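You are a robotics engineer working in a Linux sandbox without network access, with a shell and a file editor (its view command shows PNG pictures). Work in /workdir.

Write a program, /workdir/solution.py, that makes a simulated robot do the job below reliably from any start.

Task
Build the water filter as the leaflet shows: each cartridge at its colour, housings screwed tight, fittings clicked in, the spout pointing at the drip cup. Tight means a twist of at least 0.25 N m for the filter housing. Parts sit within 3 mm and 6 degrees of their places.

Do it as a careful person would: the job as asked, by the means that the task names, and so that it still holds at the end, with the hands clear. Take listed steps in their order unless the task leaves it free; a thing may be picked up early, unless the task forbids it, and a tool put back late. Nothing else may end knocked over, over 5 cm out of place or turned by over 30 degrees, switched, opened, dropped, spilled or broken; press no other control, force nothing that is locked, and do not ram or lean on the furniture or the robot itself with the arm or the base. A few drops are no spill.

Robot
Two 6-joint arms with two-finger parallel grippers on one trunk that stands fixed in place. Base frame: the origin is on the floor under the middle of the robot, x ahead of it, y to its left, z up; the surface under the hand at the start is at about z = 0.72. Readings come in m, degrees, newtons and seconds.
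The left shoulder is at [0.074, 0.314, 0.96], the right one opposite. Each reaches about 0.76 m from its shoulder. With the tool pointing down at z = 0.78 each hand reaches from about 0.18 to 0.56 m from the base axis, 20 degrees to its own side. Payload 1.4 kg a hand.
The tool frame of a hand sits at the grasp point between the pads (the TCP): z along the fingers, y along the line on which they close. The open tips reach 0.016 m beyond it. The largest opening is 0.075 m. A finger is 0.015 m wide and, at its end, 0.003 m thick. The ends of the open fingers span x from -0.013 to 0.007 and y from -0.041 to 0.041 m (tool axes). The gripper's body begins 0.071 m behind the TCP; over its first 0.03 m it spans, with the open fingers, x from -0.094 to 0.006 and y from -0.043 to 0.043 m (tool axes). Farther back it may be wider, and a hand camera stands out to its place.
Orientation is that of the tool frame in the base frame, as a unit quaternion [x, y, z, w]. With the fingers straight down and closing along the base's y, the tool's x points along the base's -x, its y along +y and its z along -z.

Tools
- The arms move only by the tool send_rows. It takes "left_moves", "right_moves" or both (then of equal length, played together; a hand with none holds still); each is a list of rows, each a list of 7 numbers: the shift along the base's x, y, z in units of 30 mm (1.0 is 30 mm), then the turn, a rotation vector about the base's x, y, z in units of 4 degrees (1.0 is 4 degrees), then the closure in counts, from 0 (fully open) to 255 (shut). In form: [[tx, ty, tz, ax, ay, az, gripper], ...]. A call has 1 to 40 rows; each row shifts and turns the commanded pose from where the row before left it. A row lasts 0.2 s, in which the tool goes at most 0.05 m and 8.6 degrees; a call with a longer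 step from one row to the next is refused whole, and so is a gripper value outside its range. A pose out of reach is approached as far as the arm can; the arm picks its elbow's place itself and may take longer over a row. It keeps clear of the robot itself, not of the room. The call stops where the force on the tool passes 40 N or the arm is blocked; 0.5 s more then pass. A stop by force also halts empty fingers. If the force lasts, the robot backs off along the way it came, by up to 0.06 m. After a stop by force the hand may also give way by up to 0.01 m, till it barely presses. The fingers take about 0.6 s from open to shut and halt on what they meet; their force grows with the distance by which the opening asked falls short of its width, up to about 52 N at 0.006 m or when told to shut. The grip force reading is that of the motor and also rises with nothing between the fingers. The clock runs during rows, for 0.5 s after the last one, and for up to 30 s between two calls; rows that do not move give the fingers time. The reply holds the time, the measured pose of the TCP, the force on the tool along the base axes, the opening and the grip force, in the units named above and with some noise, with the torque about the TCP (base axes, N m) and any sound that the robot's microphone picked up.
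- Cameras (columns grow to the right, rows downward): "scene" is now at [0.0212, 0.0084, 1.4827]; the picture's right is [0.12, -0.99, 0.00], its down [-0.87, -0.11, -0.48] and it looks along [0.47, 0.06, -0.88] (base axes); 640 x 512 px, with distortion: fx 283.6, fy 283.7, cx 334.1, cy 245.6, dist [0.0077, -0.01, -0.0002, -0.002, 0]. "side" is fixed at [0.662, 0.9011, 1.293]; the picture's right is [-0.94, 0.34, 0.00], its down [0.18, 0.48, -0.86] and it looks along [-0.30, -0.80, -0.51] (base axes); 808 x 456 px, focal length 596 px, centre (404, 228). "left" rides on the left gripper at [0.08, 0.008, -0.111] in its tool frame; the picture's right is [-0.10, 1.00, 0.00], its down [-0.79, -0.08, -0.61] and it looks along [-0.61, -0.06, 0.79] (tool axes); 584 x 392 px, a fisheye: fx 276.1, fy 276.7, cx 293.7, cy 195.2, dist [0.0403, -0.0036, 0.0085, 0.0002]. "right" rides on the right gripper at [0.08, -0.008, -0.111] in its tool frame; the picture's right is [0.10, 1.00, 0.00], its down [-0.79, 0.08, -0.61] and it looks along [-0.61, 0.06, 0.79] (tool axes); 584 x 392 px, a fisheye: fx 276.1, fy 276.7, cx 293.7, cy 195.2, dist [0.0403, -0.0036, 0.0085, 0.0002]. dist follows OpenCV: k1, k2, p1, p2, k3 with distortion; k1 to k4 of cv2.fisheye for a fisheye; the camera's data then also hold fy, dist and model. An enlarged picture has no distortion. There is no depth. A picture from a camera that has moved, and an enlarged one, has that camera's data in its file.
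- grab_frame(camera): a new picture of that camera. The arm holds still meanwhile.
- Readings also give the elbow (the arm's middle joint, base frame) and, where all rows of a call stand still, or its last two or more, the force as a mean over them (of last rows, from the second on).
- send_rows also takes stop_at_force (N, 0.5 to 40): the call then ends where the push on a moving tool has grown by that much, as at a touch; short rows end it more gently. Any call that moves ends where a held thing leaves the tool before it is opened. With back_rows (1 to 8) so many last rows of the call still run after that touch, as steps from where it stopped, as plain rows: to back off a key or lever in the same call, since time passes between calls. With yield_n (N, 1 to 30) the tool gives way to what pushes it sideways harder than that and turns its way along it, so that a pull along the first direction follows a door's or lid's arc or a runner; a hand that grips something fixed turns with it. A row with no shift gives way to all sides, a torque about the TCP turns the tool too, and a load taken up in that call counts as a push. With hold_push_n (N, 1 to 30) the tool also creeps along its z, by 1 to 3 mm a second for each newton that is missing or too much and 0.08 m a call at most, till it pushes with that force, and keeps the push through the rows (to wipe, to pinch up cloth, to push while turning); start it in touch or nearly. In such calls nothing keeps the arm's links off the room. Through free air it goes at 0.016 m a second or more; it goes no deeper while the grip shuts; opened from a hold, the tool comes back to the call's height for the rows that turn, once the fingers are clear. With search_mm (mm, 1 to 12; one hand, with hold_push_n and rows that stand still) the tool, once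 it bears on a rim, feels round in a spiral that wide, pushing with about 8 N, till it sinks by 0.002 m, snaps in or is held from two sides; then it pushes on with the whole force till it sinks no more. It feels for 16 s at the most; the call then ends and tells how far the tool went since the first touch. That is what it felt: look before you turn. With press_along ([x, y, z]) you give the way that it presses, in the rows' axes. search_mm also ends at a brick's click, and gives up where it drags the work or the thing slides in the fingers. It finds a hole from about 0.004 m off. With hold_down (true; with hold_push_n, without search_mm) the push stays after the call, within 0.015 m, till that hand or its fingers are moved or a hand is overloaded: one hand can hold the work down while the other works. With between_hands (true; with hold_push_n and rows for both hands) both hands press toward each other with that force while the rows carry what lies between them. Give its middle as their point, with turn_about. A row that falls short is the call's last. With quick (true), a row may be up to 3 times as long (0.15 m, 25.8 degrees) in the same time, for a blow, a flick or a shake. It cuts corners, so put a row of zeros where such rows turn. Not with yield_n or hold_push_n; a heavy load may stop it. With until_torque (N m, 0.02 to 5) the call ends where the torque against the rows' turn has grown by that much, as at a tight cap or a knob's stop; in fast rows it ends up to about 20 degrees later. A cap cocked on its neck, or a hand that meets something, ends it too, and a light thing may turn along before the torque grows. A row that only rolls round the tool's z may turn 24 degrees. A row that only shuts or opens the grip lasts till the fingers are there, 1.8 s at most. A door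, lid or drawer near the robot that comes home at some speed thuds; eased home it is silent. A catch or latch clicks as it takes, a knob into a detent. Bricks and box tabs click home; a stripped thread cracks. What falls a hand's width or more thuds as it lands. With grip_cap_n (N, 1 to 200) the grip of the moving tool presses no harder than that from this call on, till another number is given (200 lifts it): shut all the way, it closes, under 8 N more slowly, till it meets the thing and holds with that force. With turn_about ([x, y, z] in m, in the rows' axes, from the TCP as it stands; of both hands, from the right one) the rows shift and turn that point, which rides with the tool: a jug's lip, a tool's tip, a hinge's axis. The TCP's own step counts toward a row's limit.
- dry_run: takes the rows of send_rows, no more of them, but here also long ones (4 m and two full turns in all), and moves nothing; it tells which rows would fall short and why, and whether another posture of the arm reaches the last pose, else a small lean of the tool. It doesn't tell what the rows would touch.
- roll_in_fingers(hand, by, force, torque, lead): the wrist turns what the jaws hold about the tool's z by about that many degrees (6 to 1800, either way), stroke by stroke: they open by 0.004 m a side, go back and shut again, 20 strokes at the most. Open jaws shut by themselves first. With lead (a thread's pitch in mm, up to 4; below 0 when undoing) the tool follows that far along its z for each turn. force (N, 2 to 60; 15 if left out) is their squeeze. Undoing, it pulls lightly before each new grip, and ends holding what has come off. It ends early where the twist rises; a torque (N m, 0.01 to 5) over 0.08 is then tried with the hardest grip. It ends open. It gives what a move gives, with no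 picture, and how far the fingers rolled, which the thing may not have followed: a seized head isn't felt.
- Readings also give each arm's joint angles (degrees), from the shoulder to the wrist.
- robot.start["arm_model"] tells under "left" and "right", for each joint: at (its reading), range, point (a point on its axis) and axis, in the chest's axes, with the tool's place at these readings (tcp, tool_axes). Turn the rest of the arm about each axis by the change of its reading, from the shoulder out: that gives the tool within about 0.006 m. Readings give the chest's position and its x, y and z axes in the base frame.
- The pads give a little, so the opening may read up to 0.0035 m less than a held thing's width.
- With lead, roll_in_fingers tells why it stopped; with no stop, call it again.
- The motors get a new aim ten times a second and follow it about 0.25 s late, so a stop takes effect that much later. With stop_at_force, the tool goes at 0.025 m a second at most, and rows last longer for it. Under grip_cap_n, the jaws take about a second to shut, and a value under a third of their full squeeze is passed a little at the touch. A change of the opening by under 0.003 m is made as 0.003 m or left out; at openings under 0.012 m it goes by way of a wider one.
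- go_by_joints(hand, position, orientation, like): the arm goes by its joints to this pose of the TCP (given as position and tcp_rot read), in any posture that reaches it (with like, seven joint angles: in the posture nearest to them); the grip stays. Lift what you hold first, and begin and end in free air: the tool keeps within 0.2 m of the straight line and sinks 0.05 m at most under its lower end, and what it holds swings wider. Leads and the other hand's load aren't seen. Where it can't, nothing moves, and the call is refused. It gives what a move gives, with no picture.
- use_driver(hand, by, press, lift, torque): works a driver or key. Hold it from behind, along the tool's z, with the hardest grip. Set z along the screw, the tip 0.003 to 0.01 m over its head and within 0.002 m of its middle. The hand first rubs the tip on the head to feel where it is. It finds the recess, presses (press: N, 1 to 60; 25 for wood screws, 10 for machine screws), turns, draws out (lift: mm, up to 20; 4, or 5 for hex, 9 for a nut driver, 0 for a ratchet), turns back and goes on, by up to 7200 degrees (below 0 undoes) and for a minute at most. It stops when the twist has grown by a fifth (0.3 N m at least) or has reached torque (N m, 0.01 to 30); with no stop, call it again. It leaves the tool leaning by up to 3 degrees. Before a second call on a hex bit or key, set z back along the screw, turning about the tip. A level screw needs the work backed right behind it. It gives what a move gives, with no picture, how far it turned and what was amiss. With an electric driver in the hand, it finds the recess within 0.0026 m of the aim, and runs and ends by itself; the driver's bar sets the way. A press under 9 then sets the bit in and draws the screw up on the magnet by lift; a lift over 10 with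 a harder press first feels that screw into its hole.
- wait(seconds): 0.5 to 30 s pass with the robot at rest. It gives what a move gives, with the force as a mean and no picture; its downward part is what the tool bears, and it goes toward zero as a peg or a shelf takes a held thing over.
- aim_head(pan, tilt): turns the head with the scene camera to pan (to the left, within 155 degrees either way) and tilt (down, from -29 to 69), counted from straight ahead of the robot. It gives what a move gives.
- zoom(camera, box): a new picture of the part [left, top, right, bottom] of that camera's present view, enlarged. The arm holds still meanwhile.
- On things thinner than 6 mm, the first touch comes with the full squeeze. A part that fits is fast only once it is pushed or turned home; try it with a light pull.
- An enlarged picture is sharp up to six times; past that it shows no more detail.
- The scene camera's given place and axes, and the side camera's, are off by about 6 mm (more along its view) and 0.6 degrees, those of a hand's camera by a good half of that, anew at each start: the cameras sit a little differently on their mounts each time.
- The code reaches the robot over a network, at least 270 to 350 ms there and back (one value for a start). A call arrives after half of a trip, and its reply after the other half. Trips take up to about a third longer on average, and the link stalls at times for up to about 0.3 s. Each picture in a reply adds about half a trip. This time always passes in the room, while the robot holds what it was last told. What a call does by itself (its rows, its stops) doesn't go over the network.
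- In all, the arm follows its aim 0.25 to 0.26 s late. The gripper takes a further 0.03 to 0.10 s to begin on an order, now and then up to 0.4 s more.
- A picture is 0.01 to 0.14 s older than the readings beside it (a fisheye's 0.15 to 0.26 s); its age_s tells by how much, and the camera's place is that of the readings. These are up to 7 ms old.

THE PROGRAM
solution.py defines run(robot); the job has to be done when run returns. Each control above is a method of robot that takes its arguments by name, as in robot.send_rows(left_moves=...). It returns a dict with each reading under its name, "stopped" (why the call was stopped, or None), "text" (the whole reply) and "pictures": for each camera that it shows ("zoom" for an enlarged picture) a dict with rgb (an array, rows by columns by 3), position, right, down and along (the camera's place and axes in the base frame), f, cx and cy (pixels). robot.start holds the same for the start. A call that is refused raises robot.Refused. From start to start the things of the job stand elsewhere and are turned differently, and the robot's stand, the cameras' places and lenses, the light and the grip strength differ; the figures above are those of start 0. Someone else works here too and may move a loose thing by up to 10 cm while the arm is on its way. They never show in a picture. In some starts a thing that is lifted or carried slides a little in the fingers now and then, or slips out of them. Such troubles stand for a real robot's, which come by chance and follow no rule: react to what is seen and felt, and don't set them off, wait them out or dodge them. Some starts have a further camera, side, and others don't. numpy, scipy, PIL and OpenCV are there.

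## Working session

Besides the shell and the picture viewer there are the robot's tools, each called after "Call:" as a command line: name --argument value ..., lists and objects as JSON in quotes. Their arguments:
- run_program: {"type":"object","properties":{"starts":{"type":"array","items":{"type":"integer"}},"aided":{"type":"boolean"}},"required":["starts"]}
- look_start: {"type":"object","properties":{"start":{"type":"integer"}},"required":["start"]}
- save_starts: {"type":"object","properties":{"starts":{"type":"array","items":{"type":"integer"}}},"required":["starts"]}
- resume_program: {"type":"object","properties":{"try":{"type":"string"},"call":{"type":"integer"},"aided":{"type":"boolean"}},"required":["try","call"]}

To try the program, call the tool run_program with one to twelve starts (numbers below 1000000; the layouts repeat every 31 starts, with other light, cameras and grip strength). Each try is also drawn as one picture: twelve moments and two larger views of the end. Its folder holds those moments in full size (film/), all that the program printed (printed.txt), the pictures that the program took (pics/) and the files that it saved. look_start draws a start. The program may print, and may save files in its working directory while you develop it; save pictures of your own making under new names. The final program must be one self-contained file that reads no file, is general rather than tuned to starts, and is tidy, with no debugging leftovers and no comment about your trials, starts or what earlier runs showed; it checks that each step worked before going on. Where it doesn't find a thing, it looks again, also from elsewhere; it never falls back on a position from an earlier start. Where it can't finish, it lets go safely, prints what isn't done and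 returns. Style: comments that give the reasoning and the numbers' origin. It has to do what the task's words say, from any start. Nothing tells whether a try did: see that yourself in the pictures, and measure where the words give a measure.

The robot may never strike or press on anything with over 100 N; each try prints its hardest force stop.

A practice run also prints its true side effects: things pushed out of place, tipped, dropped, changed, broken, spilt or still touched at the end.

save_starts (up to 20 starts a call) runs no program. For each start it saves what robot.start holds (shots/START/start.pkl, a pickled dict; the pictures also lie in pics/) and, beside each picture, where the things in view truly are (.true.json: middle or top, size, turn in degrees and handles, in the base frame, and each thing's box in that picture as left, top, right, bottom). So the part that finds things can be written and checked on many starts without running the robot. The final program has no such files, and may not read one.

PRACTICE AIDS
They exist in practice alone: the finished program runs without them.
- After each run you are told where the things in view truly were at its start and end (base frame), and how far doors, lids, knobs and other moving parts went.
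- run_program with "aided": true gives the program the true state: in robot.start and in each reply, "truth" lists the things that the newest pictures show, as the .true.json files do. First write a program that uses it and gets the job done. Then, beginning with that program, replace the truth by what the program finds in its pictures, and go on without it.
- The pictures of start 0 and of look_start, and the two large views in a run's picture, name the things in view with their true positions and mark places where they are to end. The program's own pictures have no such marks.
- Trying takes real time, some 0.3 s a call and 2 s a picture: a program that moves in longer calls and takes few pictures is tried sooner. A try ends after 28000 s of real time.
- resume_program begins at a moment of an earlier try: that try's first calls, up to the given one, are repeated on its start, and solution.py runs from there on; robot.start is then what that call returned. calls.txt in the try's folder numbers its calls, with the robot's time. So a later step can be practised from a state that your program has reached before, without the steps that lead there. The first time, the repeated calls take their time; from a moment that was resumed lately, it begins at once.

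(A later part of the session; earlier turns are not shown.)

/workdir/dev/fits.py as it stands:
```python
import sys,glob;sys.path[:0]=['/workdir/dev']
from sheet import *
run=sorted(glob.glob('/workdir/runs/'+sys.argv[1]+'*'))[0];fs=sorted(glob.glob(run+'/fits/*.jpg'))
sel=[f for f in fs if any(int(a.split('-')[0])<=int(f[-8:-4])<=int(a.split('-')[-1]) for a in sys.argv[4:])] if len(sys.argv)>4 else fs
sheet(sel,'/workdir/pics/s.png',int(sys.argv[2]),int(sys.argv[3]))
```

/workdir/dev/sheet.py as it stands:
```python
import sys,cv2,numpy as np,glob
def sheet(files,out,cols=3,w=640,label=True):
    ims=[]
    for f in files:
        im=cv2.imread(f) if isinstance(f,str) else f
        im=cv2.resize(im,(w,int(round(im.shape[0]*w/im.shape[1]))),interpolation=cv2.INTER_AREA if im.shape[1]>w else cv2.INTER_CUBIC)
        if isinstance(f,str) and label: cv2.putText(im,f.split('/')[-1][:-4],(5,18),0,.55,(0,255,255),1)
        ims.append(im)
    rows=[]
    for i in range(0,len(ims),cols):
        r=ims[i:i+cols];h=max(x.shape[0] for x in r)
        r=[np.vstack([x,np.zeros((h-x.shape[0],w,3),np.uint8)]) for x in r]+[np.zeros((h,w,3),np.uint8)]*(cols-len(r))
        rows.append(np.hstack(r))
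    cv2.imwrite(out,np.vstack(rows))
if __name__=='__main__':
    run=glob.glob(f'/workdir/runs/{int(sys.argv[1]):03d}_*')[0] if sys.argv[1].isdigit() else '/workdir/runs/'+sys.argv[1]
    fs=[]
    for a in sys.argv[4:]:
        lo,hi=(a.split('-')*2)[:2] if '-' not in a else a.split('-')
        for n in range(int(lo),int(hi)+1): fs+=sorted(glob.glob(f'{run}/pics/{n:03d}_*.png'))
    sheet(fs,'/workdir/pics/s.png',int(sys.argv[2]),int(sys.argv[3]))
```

Call:
run_program --starts '[0,13]'

```text
start 0: the program ran to its end; ended at 1465 s after 1015 calls; force stops 0; side effects: none; picture: runs/031_start0/film.png
truly, at the start (base frame, m): water filter base middle [0.483, 0.079, 0.75], turned -94.0 degrees; seal ring middle [0.312, 0.158, 0.734], turned -81.0 degrees; sediment cartridge middle [0.304, 0.233, 0.777], turned 176.0 degrees; spacer disc middle [0.322, -0.364, 0.725], turned -51.0 degrees; seal ring middle [0.326, 0.071, 0.734], turned -81.0 degrees; carbon cartridge middle [0.484, 0.269, 0.777], turned -87.0 degrees; spacer disc middle [0.408, -0.328, 0.725], turned 30.0 degrees; seal ring middle [0.339, -0.015, 0.734], turned -81.0 degrees; ceramic cartridge middle [0.578, 0.317, 0.777], turned 89.0 degrees; spacer disc middle [0.502, -0.12, 0.725], turned 43.0 degrees; drip cup middle [0.264, -0.138, 0.73], turned -113.0 degrees; drip grid middle [0.282, 0.417, 0.733], turned 81.0 degrees; filter housing middle [0.355, 0.361, 0.785], turned -84.0 degrees; filter housing middle [0.463, 0.343, 0.785], turned -71.0 degrees; filter housing middle [0.663, 0.407, 0.748], turned -4.0 degrees; inlet nipple middle [0.606, -0.161, 0.73], turned 82.0 degrees
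truly, at the end (base frame, m): water filter base middle [0.483, 0.079, 0.75], turned -94.0 degrees; seal ring middle [0.312, 0.158, 0.734], turned -81.0 degrees; sediment cartridge middle [0.304, 0.233, 0.777], turned 176.0 degrees; spacer disc middle [0.322, -0.364, 0.725], turned -51.0 degrees; seal ring middle [0.326, 0.071, 0.734], turned -81.0 degrees; carbon cartridge middle [0.484, 0.269, 0.777], turned -87.0 degrees; spacer disc middle [0.408, -0.328, 0.725], turned 30.0 degrees; seal ring middle [0.339, -0.015, 0.734], turned -81.0 degrees; ceramic cartridge middle [0.578, 0.317, 0.777], turned 89.0 degrees; spacer disc middle [0.502, -0.12, 0.725], turned 43.0 degrees; drip cup middle [0.264, -0.138, 0.73], turned -113.0 degrees; drip grid middle [0.282, 0.417, 0.733], turned 81.0 degrees; filter housing middle [0.355, 0.361, 0.785], turned -84.0 degrees; filter housing middle [0.463, 0.343, 0.785], turned -71.0 degrees; filter housing middle [0.663, 0.407, 0.748], turned -4.0 degrees; inlet nipple middle [0.606, -0.161, 0.73], turned 82.0 degrees
Stopped: not found: spout
Not done: seal ring, seal ring, seal ring, sediment cartridge, carbon cartridge, ceramic cartridge, spacer disc, spacer disc, spacer disc, housing, housing, housing, drip cup, drip grid, knob, inlet nipple, spout
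calls 1015 troubles 9

start 13: the program ran to its end; ended at 529 s after 263 calls; force stops 0; side effects: filter seal is still touched; picture: runs/031_start13/film.png
truly, at the start (base frame, m): water filter base middle [0.413, -0.031, 0.75], turned -82.0 degrees; seal ring middle [0.218, 0.054, 0.734], turned -80.0 degrees; sediment cartridge middle [0.321, 0.212, 0.777], turned 31.0 degrees; spacer disc middle [0.202, -0.355, 0.725], turned 9.0 degrees; seal ring middle [0.233, -0.033, 0.734], turned -80.0 degrees; carbon cartridge middle [0.462, 0.227, 0.777], turned 70.0 degrees; spacer disc middle [0.503, -0.458, 0.725], turned -56.0 degrees; seal ring middle [0.249, -0.119, 0.734], turned -80.0 degrees; ceramic cartridge middle [0.583, 0.242, 0.777], turned 74.0 degrees; spacer disc middle [0.523, -0.31, 0.725], turned -86.0 degrees; drip cup middle [0.216, -0.218, 0.73], turned 6.0 degrees; drip grid middle [0.227, 0.182, 0.733], turned 84.0 degrees; filter housing middle [0.27, 0.309, 0.748], turned 163.0 degrees; filter housing middle [0.397, 0.339, 0.748], turned 33.0 degrees; filter housing middle [0.529, 0.342, 0.748], turned 152.0 degrees; inlet nipple middle [0.329, -0.198, 0.73], turned 171.0 degrees
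truly, at the end (base frame, m): water filter base middle [0.413, -0.031, 0.75], turned -82.0 degrees; seal ring middle [0.456, -0.115, 0.758], turned 122.0 degrees; sediment cartridge middle [0.321, 0.212, 0.777], turned 31.0 degrees; spacer disc middle [0.202, -0.355, 0.725], turned 9.0 degrees; seal ring middle [0.43, 0.06, 0.807], turned 32.0 degrees; carbon cartridge middle [0.462, 0.227, 0.777], turned 70.0 degrees; spacer disc middle [0.503, -0.458, 0.725], turned -56.0 degrees; seal ring middle [0.499, -0.245, 0.722], turned -129.0 degrees; ceramic cartridge middle [0.583, 0.242, 0.777], turned 74.0 degrees; spacer disc middle [0.523, -0.31, 0.725], turned -86.0 degrees; drip cup middle [0.216, -0.218, 0.73], turned 6.0 degrees; drip grid middle [0.227, 0.182, 0.733], turned 84.0 degrees; filter housing middle [0.27, 0.309, 0.748], turned 163.0 degrees; filter housing middle [0.397, 0.339, 0.748], turned 33.0 degrees; filter housing middle [0.529, 0.342, 0.748], turned 152.0 degrees; inlet nipple middle [0.329, -0.198, 0.73], turned 171.0 degrees
Stopped: no room to put it down
Stopped: no room to put it down
Not done: seal ring, seal ring, sediment cartridge, carbon cartridge, ceramic cartridge, spacer disc, spacer disc, spacer disc, housing, housing, housing, drip cup, drip grid, knob, inlet nipple, spout
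calls 263 troubles 23
```

```bash
cd /workdir; grep -v "find " runs/031_start13/notes.txt | cut -c1-190 | head -120; grep -E "among|spot|base at|block" runs/031_start0/notes.txt | cut -c1-200| head -12
```

```text
#0 0s CHECKPOINT wake cpu 0
#6 7s CHECKPOINT learn_arms cpu 0
#8 12s spot sup 0.93 n 441 sh 0.92 [0. 0. 0. 0. 0. 0.]
#10 16s cal sup 0.96 n 455 sh 1.00 [ 3.39 -2.73  3.51 -0.6  -0.3  -0.29]
#12 20s cal sup 0.94 n 510 sh 1.00 [ 2.11  1.27 -1.    0.44 -0.16  0.05]
#14 23s cal sup 0.92 n 492 sh 0.94 [-1.66  0.86 -0.57  0.23  0.04 -0.08]
#16 27s cal sup 0.92 n 500 sh 0.97 [ 1.05  1.65 -0.55  0.19 -0.08  0.1 ]
#18 32s cal sup 0.86 n 521 sh 0.98 [ 0.55  0.14 -0.34  0.02 -0.03  0.04]
#20 35s cal sup 0.94 n 532 sh 1.00 [-0.51  0.02 -0.29  0.06 -0.08 -0.07]
#22 39s cal sup 0.96 n 532 sh 1.00 [-0.98 -0.08 -0.16 -0.04  0.07 -0.12]
#25 47s cal sup 0.92 n 440 sh 1.00 [ -4.68  -8.52 -24.7   -2.63   2.33   0.9 ]
#27 51s cal sup 0.94 n 483 sh 1.00 [ 1.92 -4.49 -1.15 -0.26  0.05  0.15]
#29 54s cal sup 0.97 n 488 sh 0.96 [-0.55  3.72  0.1   0.58  0.62  0.22]
#31 58s cal sup 0.94 n 529 sh 1.00 [-0.3   1.61  0.17  0.07  0.01  0.15]
#33 62s cal sup 0.91 n 495 sh 1.00 [ 0.84  0.37  0.51 -0.05 -0.11 -0.03]
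#35 67s cal sup 0.96 n 467 sh 0.98 [-0.94  0.72 -0.49  0.01  0.2   0.02]
#37 71s cal sup 0.96 n 484 sh 1.00 [0.34 0.49 0.34 0.08 0.03 0.04]
#39 74s cal sup 0.94 n 472 sh 1.00 [ 0.28 -0.68 -0.02 -0.04  0.03 -0.08]
#39 74s base at [413.91 -27.93 720.7 ] -81.6 [-11.43  -8.93   0.     0.     0.   -19.43]
#39 74s CHECKPOINT take_stock cpu 3
#76 112s among spout 0.86 [ 0.37 -0.35  0.74] 93.38 [(0.86, 93), (0.75, 99), (0.76, 89), (0.68, 104), (0.64, 134), (0.6, 145), (0.62, -176), (0.66, -169)]
#76 112s among table 0.71 [ 0.17 -0.54  0.72] 0.48 [(0.7, 0), (0.63, 0), (0.59, 0), (0.63, 0), (0.71, 0), (0.59, 0), (0.59, 0), (0.56, 0)]
#76 112s among leaflet 0.97 [ 0.54 -0.04  0.72] 1.1 [(0.97, 1), (0.94, 1), (0.97, 1), (0.74, 0), (0.97, 1), (0.84, 0), (0.76, 1), (0.72, 0)]
#76 112s among rack 0.67 [ 0.23 -0.03  0.72] 100.13 [(0.67, 100), (0.37, 100), (0.39, 100), (0.67, 100), (0.17, 95), (0.16, 104), (0.67, 100), (0.37, 100)]
#76 112s CHECKPOINT install seal ring 88 cpu 50
#76 112s PLAN seal ring 1.46 right 13 11 True [ 0.46 -0.11  0.76]
#80 151s loose sup 0.97 n 114 sh 0.84 [ 1.1   1.46  0.16  0.03  0.18 -0.  ] 1.0
#81 155s land [-0.52 -0.3  -0.57]
#84 163s grip 3.5 22.8 [-1.27 -1.36 -0.73 -0.17  0.17 -0.09]
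#86 166s held sup 0.78 n 101 sh 0.74 [ 0.21 -5.08 -1.07 -0.42 -1.25  0.29]
#86 166s TROUBLE install it can't be put there with this grip
#87 166s held sup 0.79 n 101 sh 0.73 [ 0.34 -0.11  0.17  0.17 -0.71  0.05]
#90 177s held sup 0.91 n 99 sh 0.73 [ 0.38 -0.31 -0.63  0.28 -0.1  -0.06]
#91 180s land [-0.48  0.11 -0.27]
#95 188s loose sup 0.99 n 136 sh 1.00 [-0.38 -0.86 -0.04 -0.26  0.03 -0.  ] 1.0
#95 188s PLAN seal ring 1.61 right 13 12 True [ 0.46 -0.11  0.76]
#98 197s loose sup 0.97 n 117 sh 0.87 [ 0.67  2.59 -0.03  0.1   0.15 -0.  ] 1.0
#99 201s land [-0.06 -0.72 -0.72]
#101 207s grip 2.9 18.9 [-0.66  0.44  0.25  0.17 -0.11  0.01]
#103 210s held sup 0.74 n 100 sh 0.73 [ 1.21 -2.5  -0.32  0.11  0.69  0.14]
#103 210s TROUBLE install it can't be put there with this grip
#104 210s held sup 0.79 n 99 sh 0.73 [-0.14 -0.02  0.11  0.06  0.62  0.  ]
#107 219s held sup 0.98 n 98 sh 0.72 [-0.22 -0.19 -0.27 -1.17  1.08  0.02]
#108 222s land [-1.27  0.04 -0.6 ]
#112 230s loose sup 0.99 n 136 sh 1.00 [-0.43  0.6  -0.15 -0.14 -0.12  0.  ] 1.0
#112 230s PLAN seal ring 1.77 right 13 10 True [ 0.46 -0.11  0.76]
#116 238s loose sup 0.98 n 118 sh 0.87 [ 0.61 -0.66 -0.05  0.1   0.17 -0.  ] 1.0
#117 242s land [ 0.62  0.9  -0.63]
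#120 250s grip 2.9 21.7 [ 0.62 -0.52 -0.11 -0.03  0.07  0.05]
#122 254s held sup 0.97 n 99 sh 0.72 [ 1.6  -4.56 -0.45  0.5  -0.03  0.23]
#122 254s TROUBLE install it can't be put there with this grip
#123 254s held sup 0.98 n 99 sh 0.72 [ 0.09 -0.2   0.25 -0.02 -0.16  0.01]
#125 257s held sup 1.00 n 99 sh 0.73 [ 0.07  0.21 -0.34 -0.06 -0.07 -0.02]
#126 261s land [-0.32 -1.09  0.08]
#130 269s loose sup 0.96 n 135 sh 1.00 [ 0.12 -0.48 -0.3   0.06 -0.03 -0.  ] 1.0
#130 269s PLAN seal ring 1.88 right 13 7 True [ 0.46 -0.11  0.76]
#134 277s loose sup 0.96 n 134 sh 0.99 [-0.45 -0.87 -0.06 -0.19  0.11 -0.  ] 1.0
#135 280s land [0.93 0.75 0.9 ]
#137 286s grip 3.5 23.6 [ 0.72 -0.21 -0.29  0.08 -0.08 -0.02]
#138 289s REPLY stopped in row 8 (right hand): the held thing left the tool; the commanded pose is now the measured one {"right joints allow a turn about the tool's z of": [30.0, -200.0]}
#138 289s TROUBLE install stopped in row 8 (right hand): the held thing left the tool; the commanded pose is now the measured one
#139 289s held sup 0.06 n 97 sh 0.71 [-0.61  2.1   0.45 -0.46 -0.41  0.11]
#144 298s PLAN seal ring 1.86 right 4 29 True [ 0.46 -0.11  0.76]
#148 304s loose sup 0.93 n 134 sh 0.99 [ 0.17  1.64  0.34  0.16 -0.04  0.  ] 1.0
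#149 307s land [ 0.07 -1.21 -1.28]
#151 312s grip 3.2 17.2 [-0.29 -0.5  -0.51 -0.05 -0.05 -0.19]
#153 316s held sup 0.94 n 106 sh 0.78 [ 0.23 -4.71 -1.68 -1.77  1.33 -0.27]
#153 316s TROUBLE install it can't be put there with this grip
#154 316s held sup 0.99 n 105 sh 0.77 [-0.03 -0.12  0.13 -0.03  0.11 -0.01]
#156 319s held sup 0.96 n 105 sh 0.77 [ 0.   -0.02 -0.08 -0.05  0.06 -0.  ]
#157 323s land [ 0.24 -0.85 -0.2 ]
#161 330s loose sup 0.99 n 136 sh 1.00 [-0.42 -0.81 -0.01  0.16 -0.04 -0.  ] 1.0
#161 330s PLAN seal ring 1.91 right 12 18 True [ 0.46 -0.11  0.76]
#165 338s loose sup 1.00 n 131 sh 0.96 [-0.82 -0.53 -0.54 -0.11  0.08 -0.  ] 1.0
#166 342s land [-1.42 -0.25  0.36]
#168 348s grip 4.3 17.9 [-0.29 -0.29 -0.07 -0.15  0.01  0.01]
#170 351s held sup 0.92 n 93 sh 0.68 [ 0.28 -0.37  1.21 -1.1   0.79  0.01]
#173 358s held sup 0.98 n 90 sh 0.66 [ 0.48  0.33 -0.53  0.18 -0.31 -0.02]
#173 358s base sup 0.91 n 211 sh 0.41 [ 0.1  -0.33 -0.13 -0.15  0.03 -0.01]
#174 362s land [-1.24 -0.84 -0.16]
#175 365s land [-0.45 -0.02 -0.73]
#176 365s held sup 0.98 n 90 sh 0.66 [ 0.13  0.09 -0.17 -0.1  -0.18 -0.  ]
#176 365s base sup 0.86 n 183 sh 0.35 [ 0.22  0.35 -0.01 -0.01 -0.04  0.02]
#177 368s at [-0.66  0.53 15.75] [-0.19  0.17] [-3.9 -2.6 -0.7]
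#180 373s base sup 0.89 n 185 sh 0.36 [ 0.01 -0.4  -0.29 -0.06  0.08 -0.11]
#180 373s seated seal ring 0.96 46 [ 0.54  0.44 -0.78] [0.02 0.41] 0.0
#180 373s CHECKPOINT install seal ring -88 cpu 58
#180 373s PLAN seal ring 1.63 right 4 15 True [0.43 0.06 0.76]
#183 376s loose sup 0.99 n 131 sh 0.96 [ 1.02  0.13 -0.09  0.01 -0.07  0.  ] 1.0
#184 380s land [-0.15  0.43 -1.11]
#186 385s grip 2.9 19.6 [ 0.36 -0.07  0.96 -0.02  0.02  0.02]
#188 389s held sup 0.94 n 109 sh 0.80 [-5.55 -0.82 -0.09  0.65  0.53 -0.29]
#188 389s TROUBLE install it can't be put there with this grip
#189 389s held sup 0.96 n 108 sh 0.79 [-0.    0.01  0.03  0.1   0.02  0.  ]
#192 395s held sup 0.97 n 108 sh 0.79 [ 0.05  0.13 -0.21  0.02  0.18  0.01]
#193 399s land [1.43 0.93 1.58]
#197 407s loose sup 0.93 n 136 sh 1.00 [ 0.07  0.7  -0.02  0.22 -0.06  0.  ] 1.0
#197 407s PLAN seal ring 1.67 right 13 6 True [0.43 0.06 0.76]
#201 414s loose sup 0.96 n 137 sh 1.00 [ 0.12 -1.18 -0.32 -0.06 -0.06 -0.  ] 1.0
#202 418s land [-1.72 -0.58 -2.71]
#205 425s grip 3.5 22.5 [-1.73  0.21  0.29  0.05  0.25  0.03]
#207 429s held sup 0.98 n 100 sh 0.74 [-5.02  1.01 -0.13  0.13  0.43  0.24]
#207 429s TROUBLE install it can't be put there with this grip
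#208 429s held sup 0.98 n 99 sh 0.73 [-0.04 -0.01 -0.01 -0.07  0.04  0.  ]
#210 431s held sup 0.98 n 99 sh 0.73 [ 0.    0.03 -0.12 -0.04  0.07 -0.  ]
#211 435s land [ 1.25 -0.13  0.83]
#215 443s loose sup 0.98 n 135 sh 1.00 [-0.35 -1.41 -0.1  -0.11 -0.05 -0.  ] 1.0
#215 443s PLAN seal ring 1.79 right 4 31 True [0.43 0.06 0.76]
#220 453s loose sup 0.98 n 135 sh 1.00 [-0.23  0.6   0.42  0.22 -0.04 -0.  ] 1.0
#221 456s land [ 0.17 -0.03 -0.51]
#223 462s grip 2.6 18.1 [-0.24  0.6   0.06 -0.1  -0.25 -0.02]
#225 466s held sup 1.00 n 105 sh 0.77 [ 0.01 -1.11 -0.84  0.18  0.32 -0.06]
#228 472s held sup 0.95 n 103 sh 0.76 [ 0.14  0.31 -0.43  0.51  0.2   0.02]
#228 472s base sup 0.88 n 206 sh 0.39 [-0.33  0.89 -0.37  0.21 -0.14  0.11]
#229 476s land [-0.62 -1.03  1.88]
#230 479s land [-0.85 -0.89 -0.54]
#231 479s held sup 0.98 n 103 sh 0.75 [-0.07 -0.06  0.03 -0.14  0.17 -0.01]
#231 479s base sup 0.90 n 165 sh 0.31 [-0.4   0.57  0.14  0.1  -0.05  0.07]
#232 483s at [ 0.89 -0.59 16.37] [-0.15  0.02] [6.  5.8 0.7]
#235 487s base sup 0.81 n 213 sh 0.40 [ 0.27 -0.75  0.22 -0.18  0.12  0.  ]
#8 13s spot sup 0.92 n 485 sh 1.00 [0. 0. 0. 0. 0. 0.]
#39 75s base at [475.05  84.46 720.7 ] -93.89 [-7.82  0.4   0.    0.    0.    4.07]
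#76 113s find block 0.79 [ 0.4  -0.22  0.73] [0.01 0.   1.  ]
#76 113s among spout 0.5 [ 0.4  -0.22  0.74] 59.61 [(0.47, 67), (0.5, 60), (0.49, 55), (0.47, 50), (0.47, 62), (0.48, 73), (0.48, 43), (0.46, 36)]
#76 113s among table 0.79 [ 0.21 -0.44  0.72] 0.49 [(0.79, 0), (0.72, 0), (0.57, 1), (0.65, 1), (0.43, 0), (0.64, 0), (0.62, 0), (0.47, 0)]
#76 113s among leaflet 0.97 [0.58 0.07 0.72] 0.44 [(0.9, 0), (0.97, 0), (0.83, 2), (0.88, -1), (0.78, -2), (0.85, 1), (0.61, 1), (0.96, 1)]
#110 182s among spout 0.52 [ 0.4  -0.22  0.74] 60.96 [(0.47, 63), (0.52, 61), (0.47, 54), (0.46, 69), (0.46, 51), (0.45, 44), (0.46, 39), (0.45, 37)]
#144 231s among spout 0.47 [ 0.4  -0.22  0.74] 64.08 [(0.47, 64), (0.46, 60), (0.47, 69), (0.46, 53), (0.46, 52), (0.45, 44), (0.45, 41), (0.46, 75)]
#181 284s among spout 0.51 [ 0.4  -0.22  0.74] 39.65 [(0.5, 65), (0.5, 53), (0.5, 51), (0.48, 58), (0.49, 60), (0.5, 46), (0.5, 71), (0.51, 40)]
#218 332s among spout 0.48 [ 0.4  -0.22  0.74] 68.07 [(0.48, 68), (0.47, 59), (0.45, 55), (0.45, 63), (0.44, 74), (0.43, 52), (0.44, 47), (0.43, 41)]
#252 382s among spout 0.47 [ 0.4  -0.22  0.74] 69.09 [(0.47, 69), (0.45, 59), (0.44, 63), (0.45, 56), (0.44, 75), (0.44, 52), (0.43, 46), (0.41, 41)]
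#289 436s among spout 0.5 [ 0.4  -0.22  0.74] 51.95 [(0.47, 67), (0.5, 54), (0.48, 59), (0.5, 52), (0.48, 61), (0.49, 76), (0.47, 45), (0.45, 35)]
```

```bash
cd /workdir; grep -v "find " runs/031_start13/notes.txt | cut -c1-190 | sed -n '121,150p'; grep -v "find " runs/031_start13/notes.txt | grep TROUBLE | tail -15 | cut -c1-100 | uniq -c; python3 dev/fits.py 031_start13 4 400 225-263
```

```text
#235 487s seated seal ring 0.85 125 [ 0.1   0.1  10.88] [ 16.98 -11.3 ] 1.82
#237 490s base sup 0.89 n 219 sh 0.40 [ 0.27 -0.17  0.95 -0.14 -0.15 -0.1 ]
#237 490s seated seal ring 0.9 114 [-0.5  -0.46  9.44] [ 17.12 -11.29] 1.82
#239 493s base sup 0.81 n 274 sh 0.50 [-0.14 -0.26 -0.6   0.13  0.07  0.04]
#239 493s seated seal ring 0.96 114 [ 0.2  -0.31  9.57] [5.82 9.46] -0.56
#239 493s TROUBLE install it does not sit as it should
#239 493s PLAN seal ring 1.46 left 4 10 True [0.43 0.06 0.76]
#243 503s loose sup 0.97 n 115 sh 0.85 [  0.8   -0.1    1.6   15.28 -14.89 -20.46] 1.0
#244 509s land [-1.08  1.34 -0.29]
#247 517s grip 2.9 23.7 [ 1.84 -0.55  0.17 -0.06 -0.79  0.08]
#249 521s held sup 0.91 n 101 sh 0.74 [-0.66  0.14 -0.97  2.58  0.91  0.71]
#249 521s TROUBLE install it can't be put there with this grip
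#250 521s held sup 0.90 n 101 sh 0.74 [-0.01  0.    0.01  0.04 -0.03 -0.01]
#250 521s TROUBLE install no room to put it down
#251 521s held sup 0.91 n 101 sh 0.74 [-0.01  0.01  0.    0.03  0.01  0.01]
#251 521s TROUBLE install no room to put it down
#252 521s held sup 0.90 n 101 sh 0.74 [-0.04  0.01  0.02  0.03  0.02  0.01]
#252 521s TROUBLE install no room to put it down
#253 521s held sup 0.90 n 101 sh 0.74 [-0.    0.    0.    0.02  0.    0.  ]
#253 521s TROUBLE install no room to put it down
#254 521s held sup 0.90 n 101 sh 0.74 [-0.01  0.   -0.    0.    0.01  0.  ]
#254 521s TROUBLE install no room to put it down
#254 521s CHECKPOINT <lambda> cpu 64
#255 521s held sup 0.90 n 101 sh 0.74 [-0.02  0.01  0.01  0.02  0.02  0.01]
#255 521s TROUBLE <lambda> no room to put it down
#256 521s held sup 0.91 n 101 sh 0.74 [-0.01  0.   -0.01  0.    0.03  0.01]
#256 521s TROUBLE <lambda> no room to put it down
#257 521s held sup 0.92 n 101 sh 0.74 [ 0.03 -0.01 -0.06 -0.01  0.03  0.02]
#257 521s TROUBLE <lambda> no room to put it down
#258 521s held sup 0.90 n 101 sh 0.74 [ 0.02 -0.   -0.01  0.05 -0.06 -0.01]
      1 #249 521s TROUBLE install it can't be put there with this grip
      1 #250 521s TROUBLE install no room to put it down
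      1 #251 521s TROUBLE install no room to put it down
      1 #252 521s TROUBLE install no room to put it down
      1 #253 521s TROUBLE install no room to put it down
      1 #254 521s TROUBLE install no room to put it down
      1 #255 521s TROUBLE <lambda> no room to put it down
      1 #256 521s TROUBLE <lambda> no room to put it down
      1 #257 521s TROUBLE <lambda> no room to put it down
      1 #258 521s TROUBLE <lambda> no room to put it down
      1 #259 521s TROUBLE <lambda> no room to put it down
      1 #260 521s TROUBLE <lambda> no room to put it down
      1 #261 521s TROUBLE <lambda> no room to put it down
      1 #262 521s TROUBLE <lambda> no room to put it down
      1 #263 521s TROUBLE <lambda> no room to put it down
```

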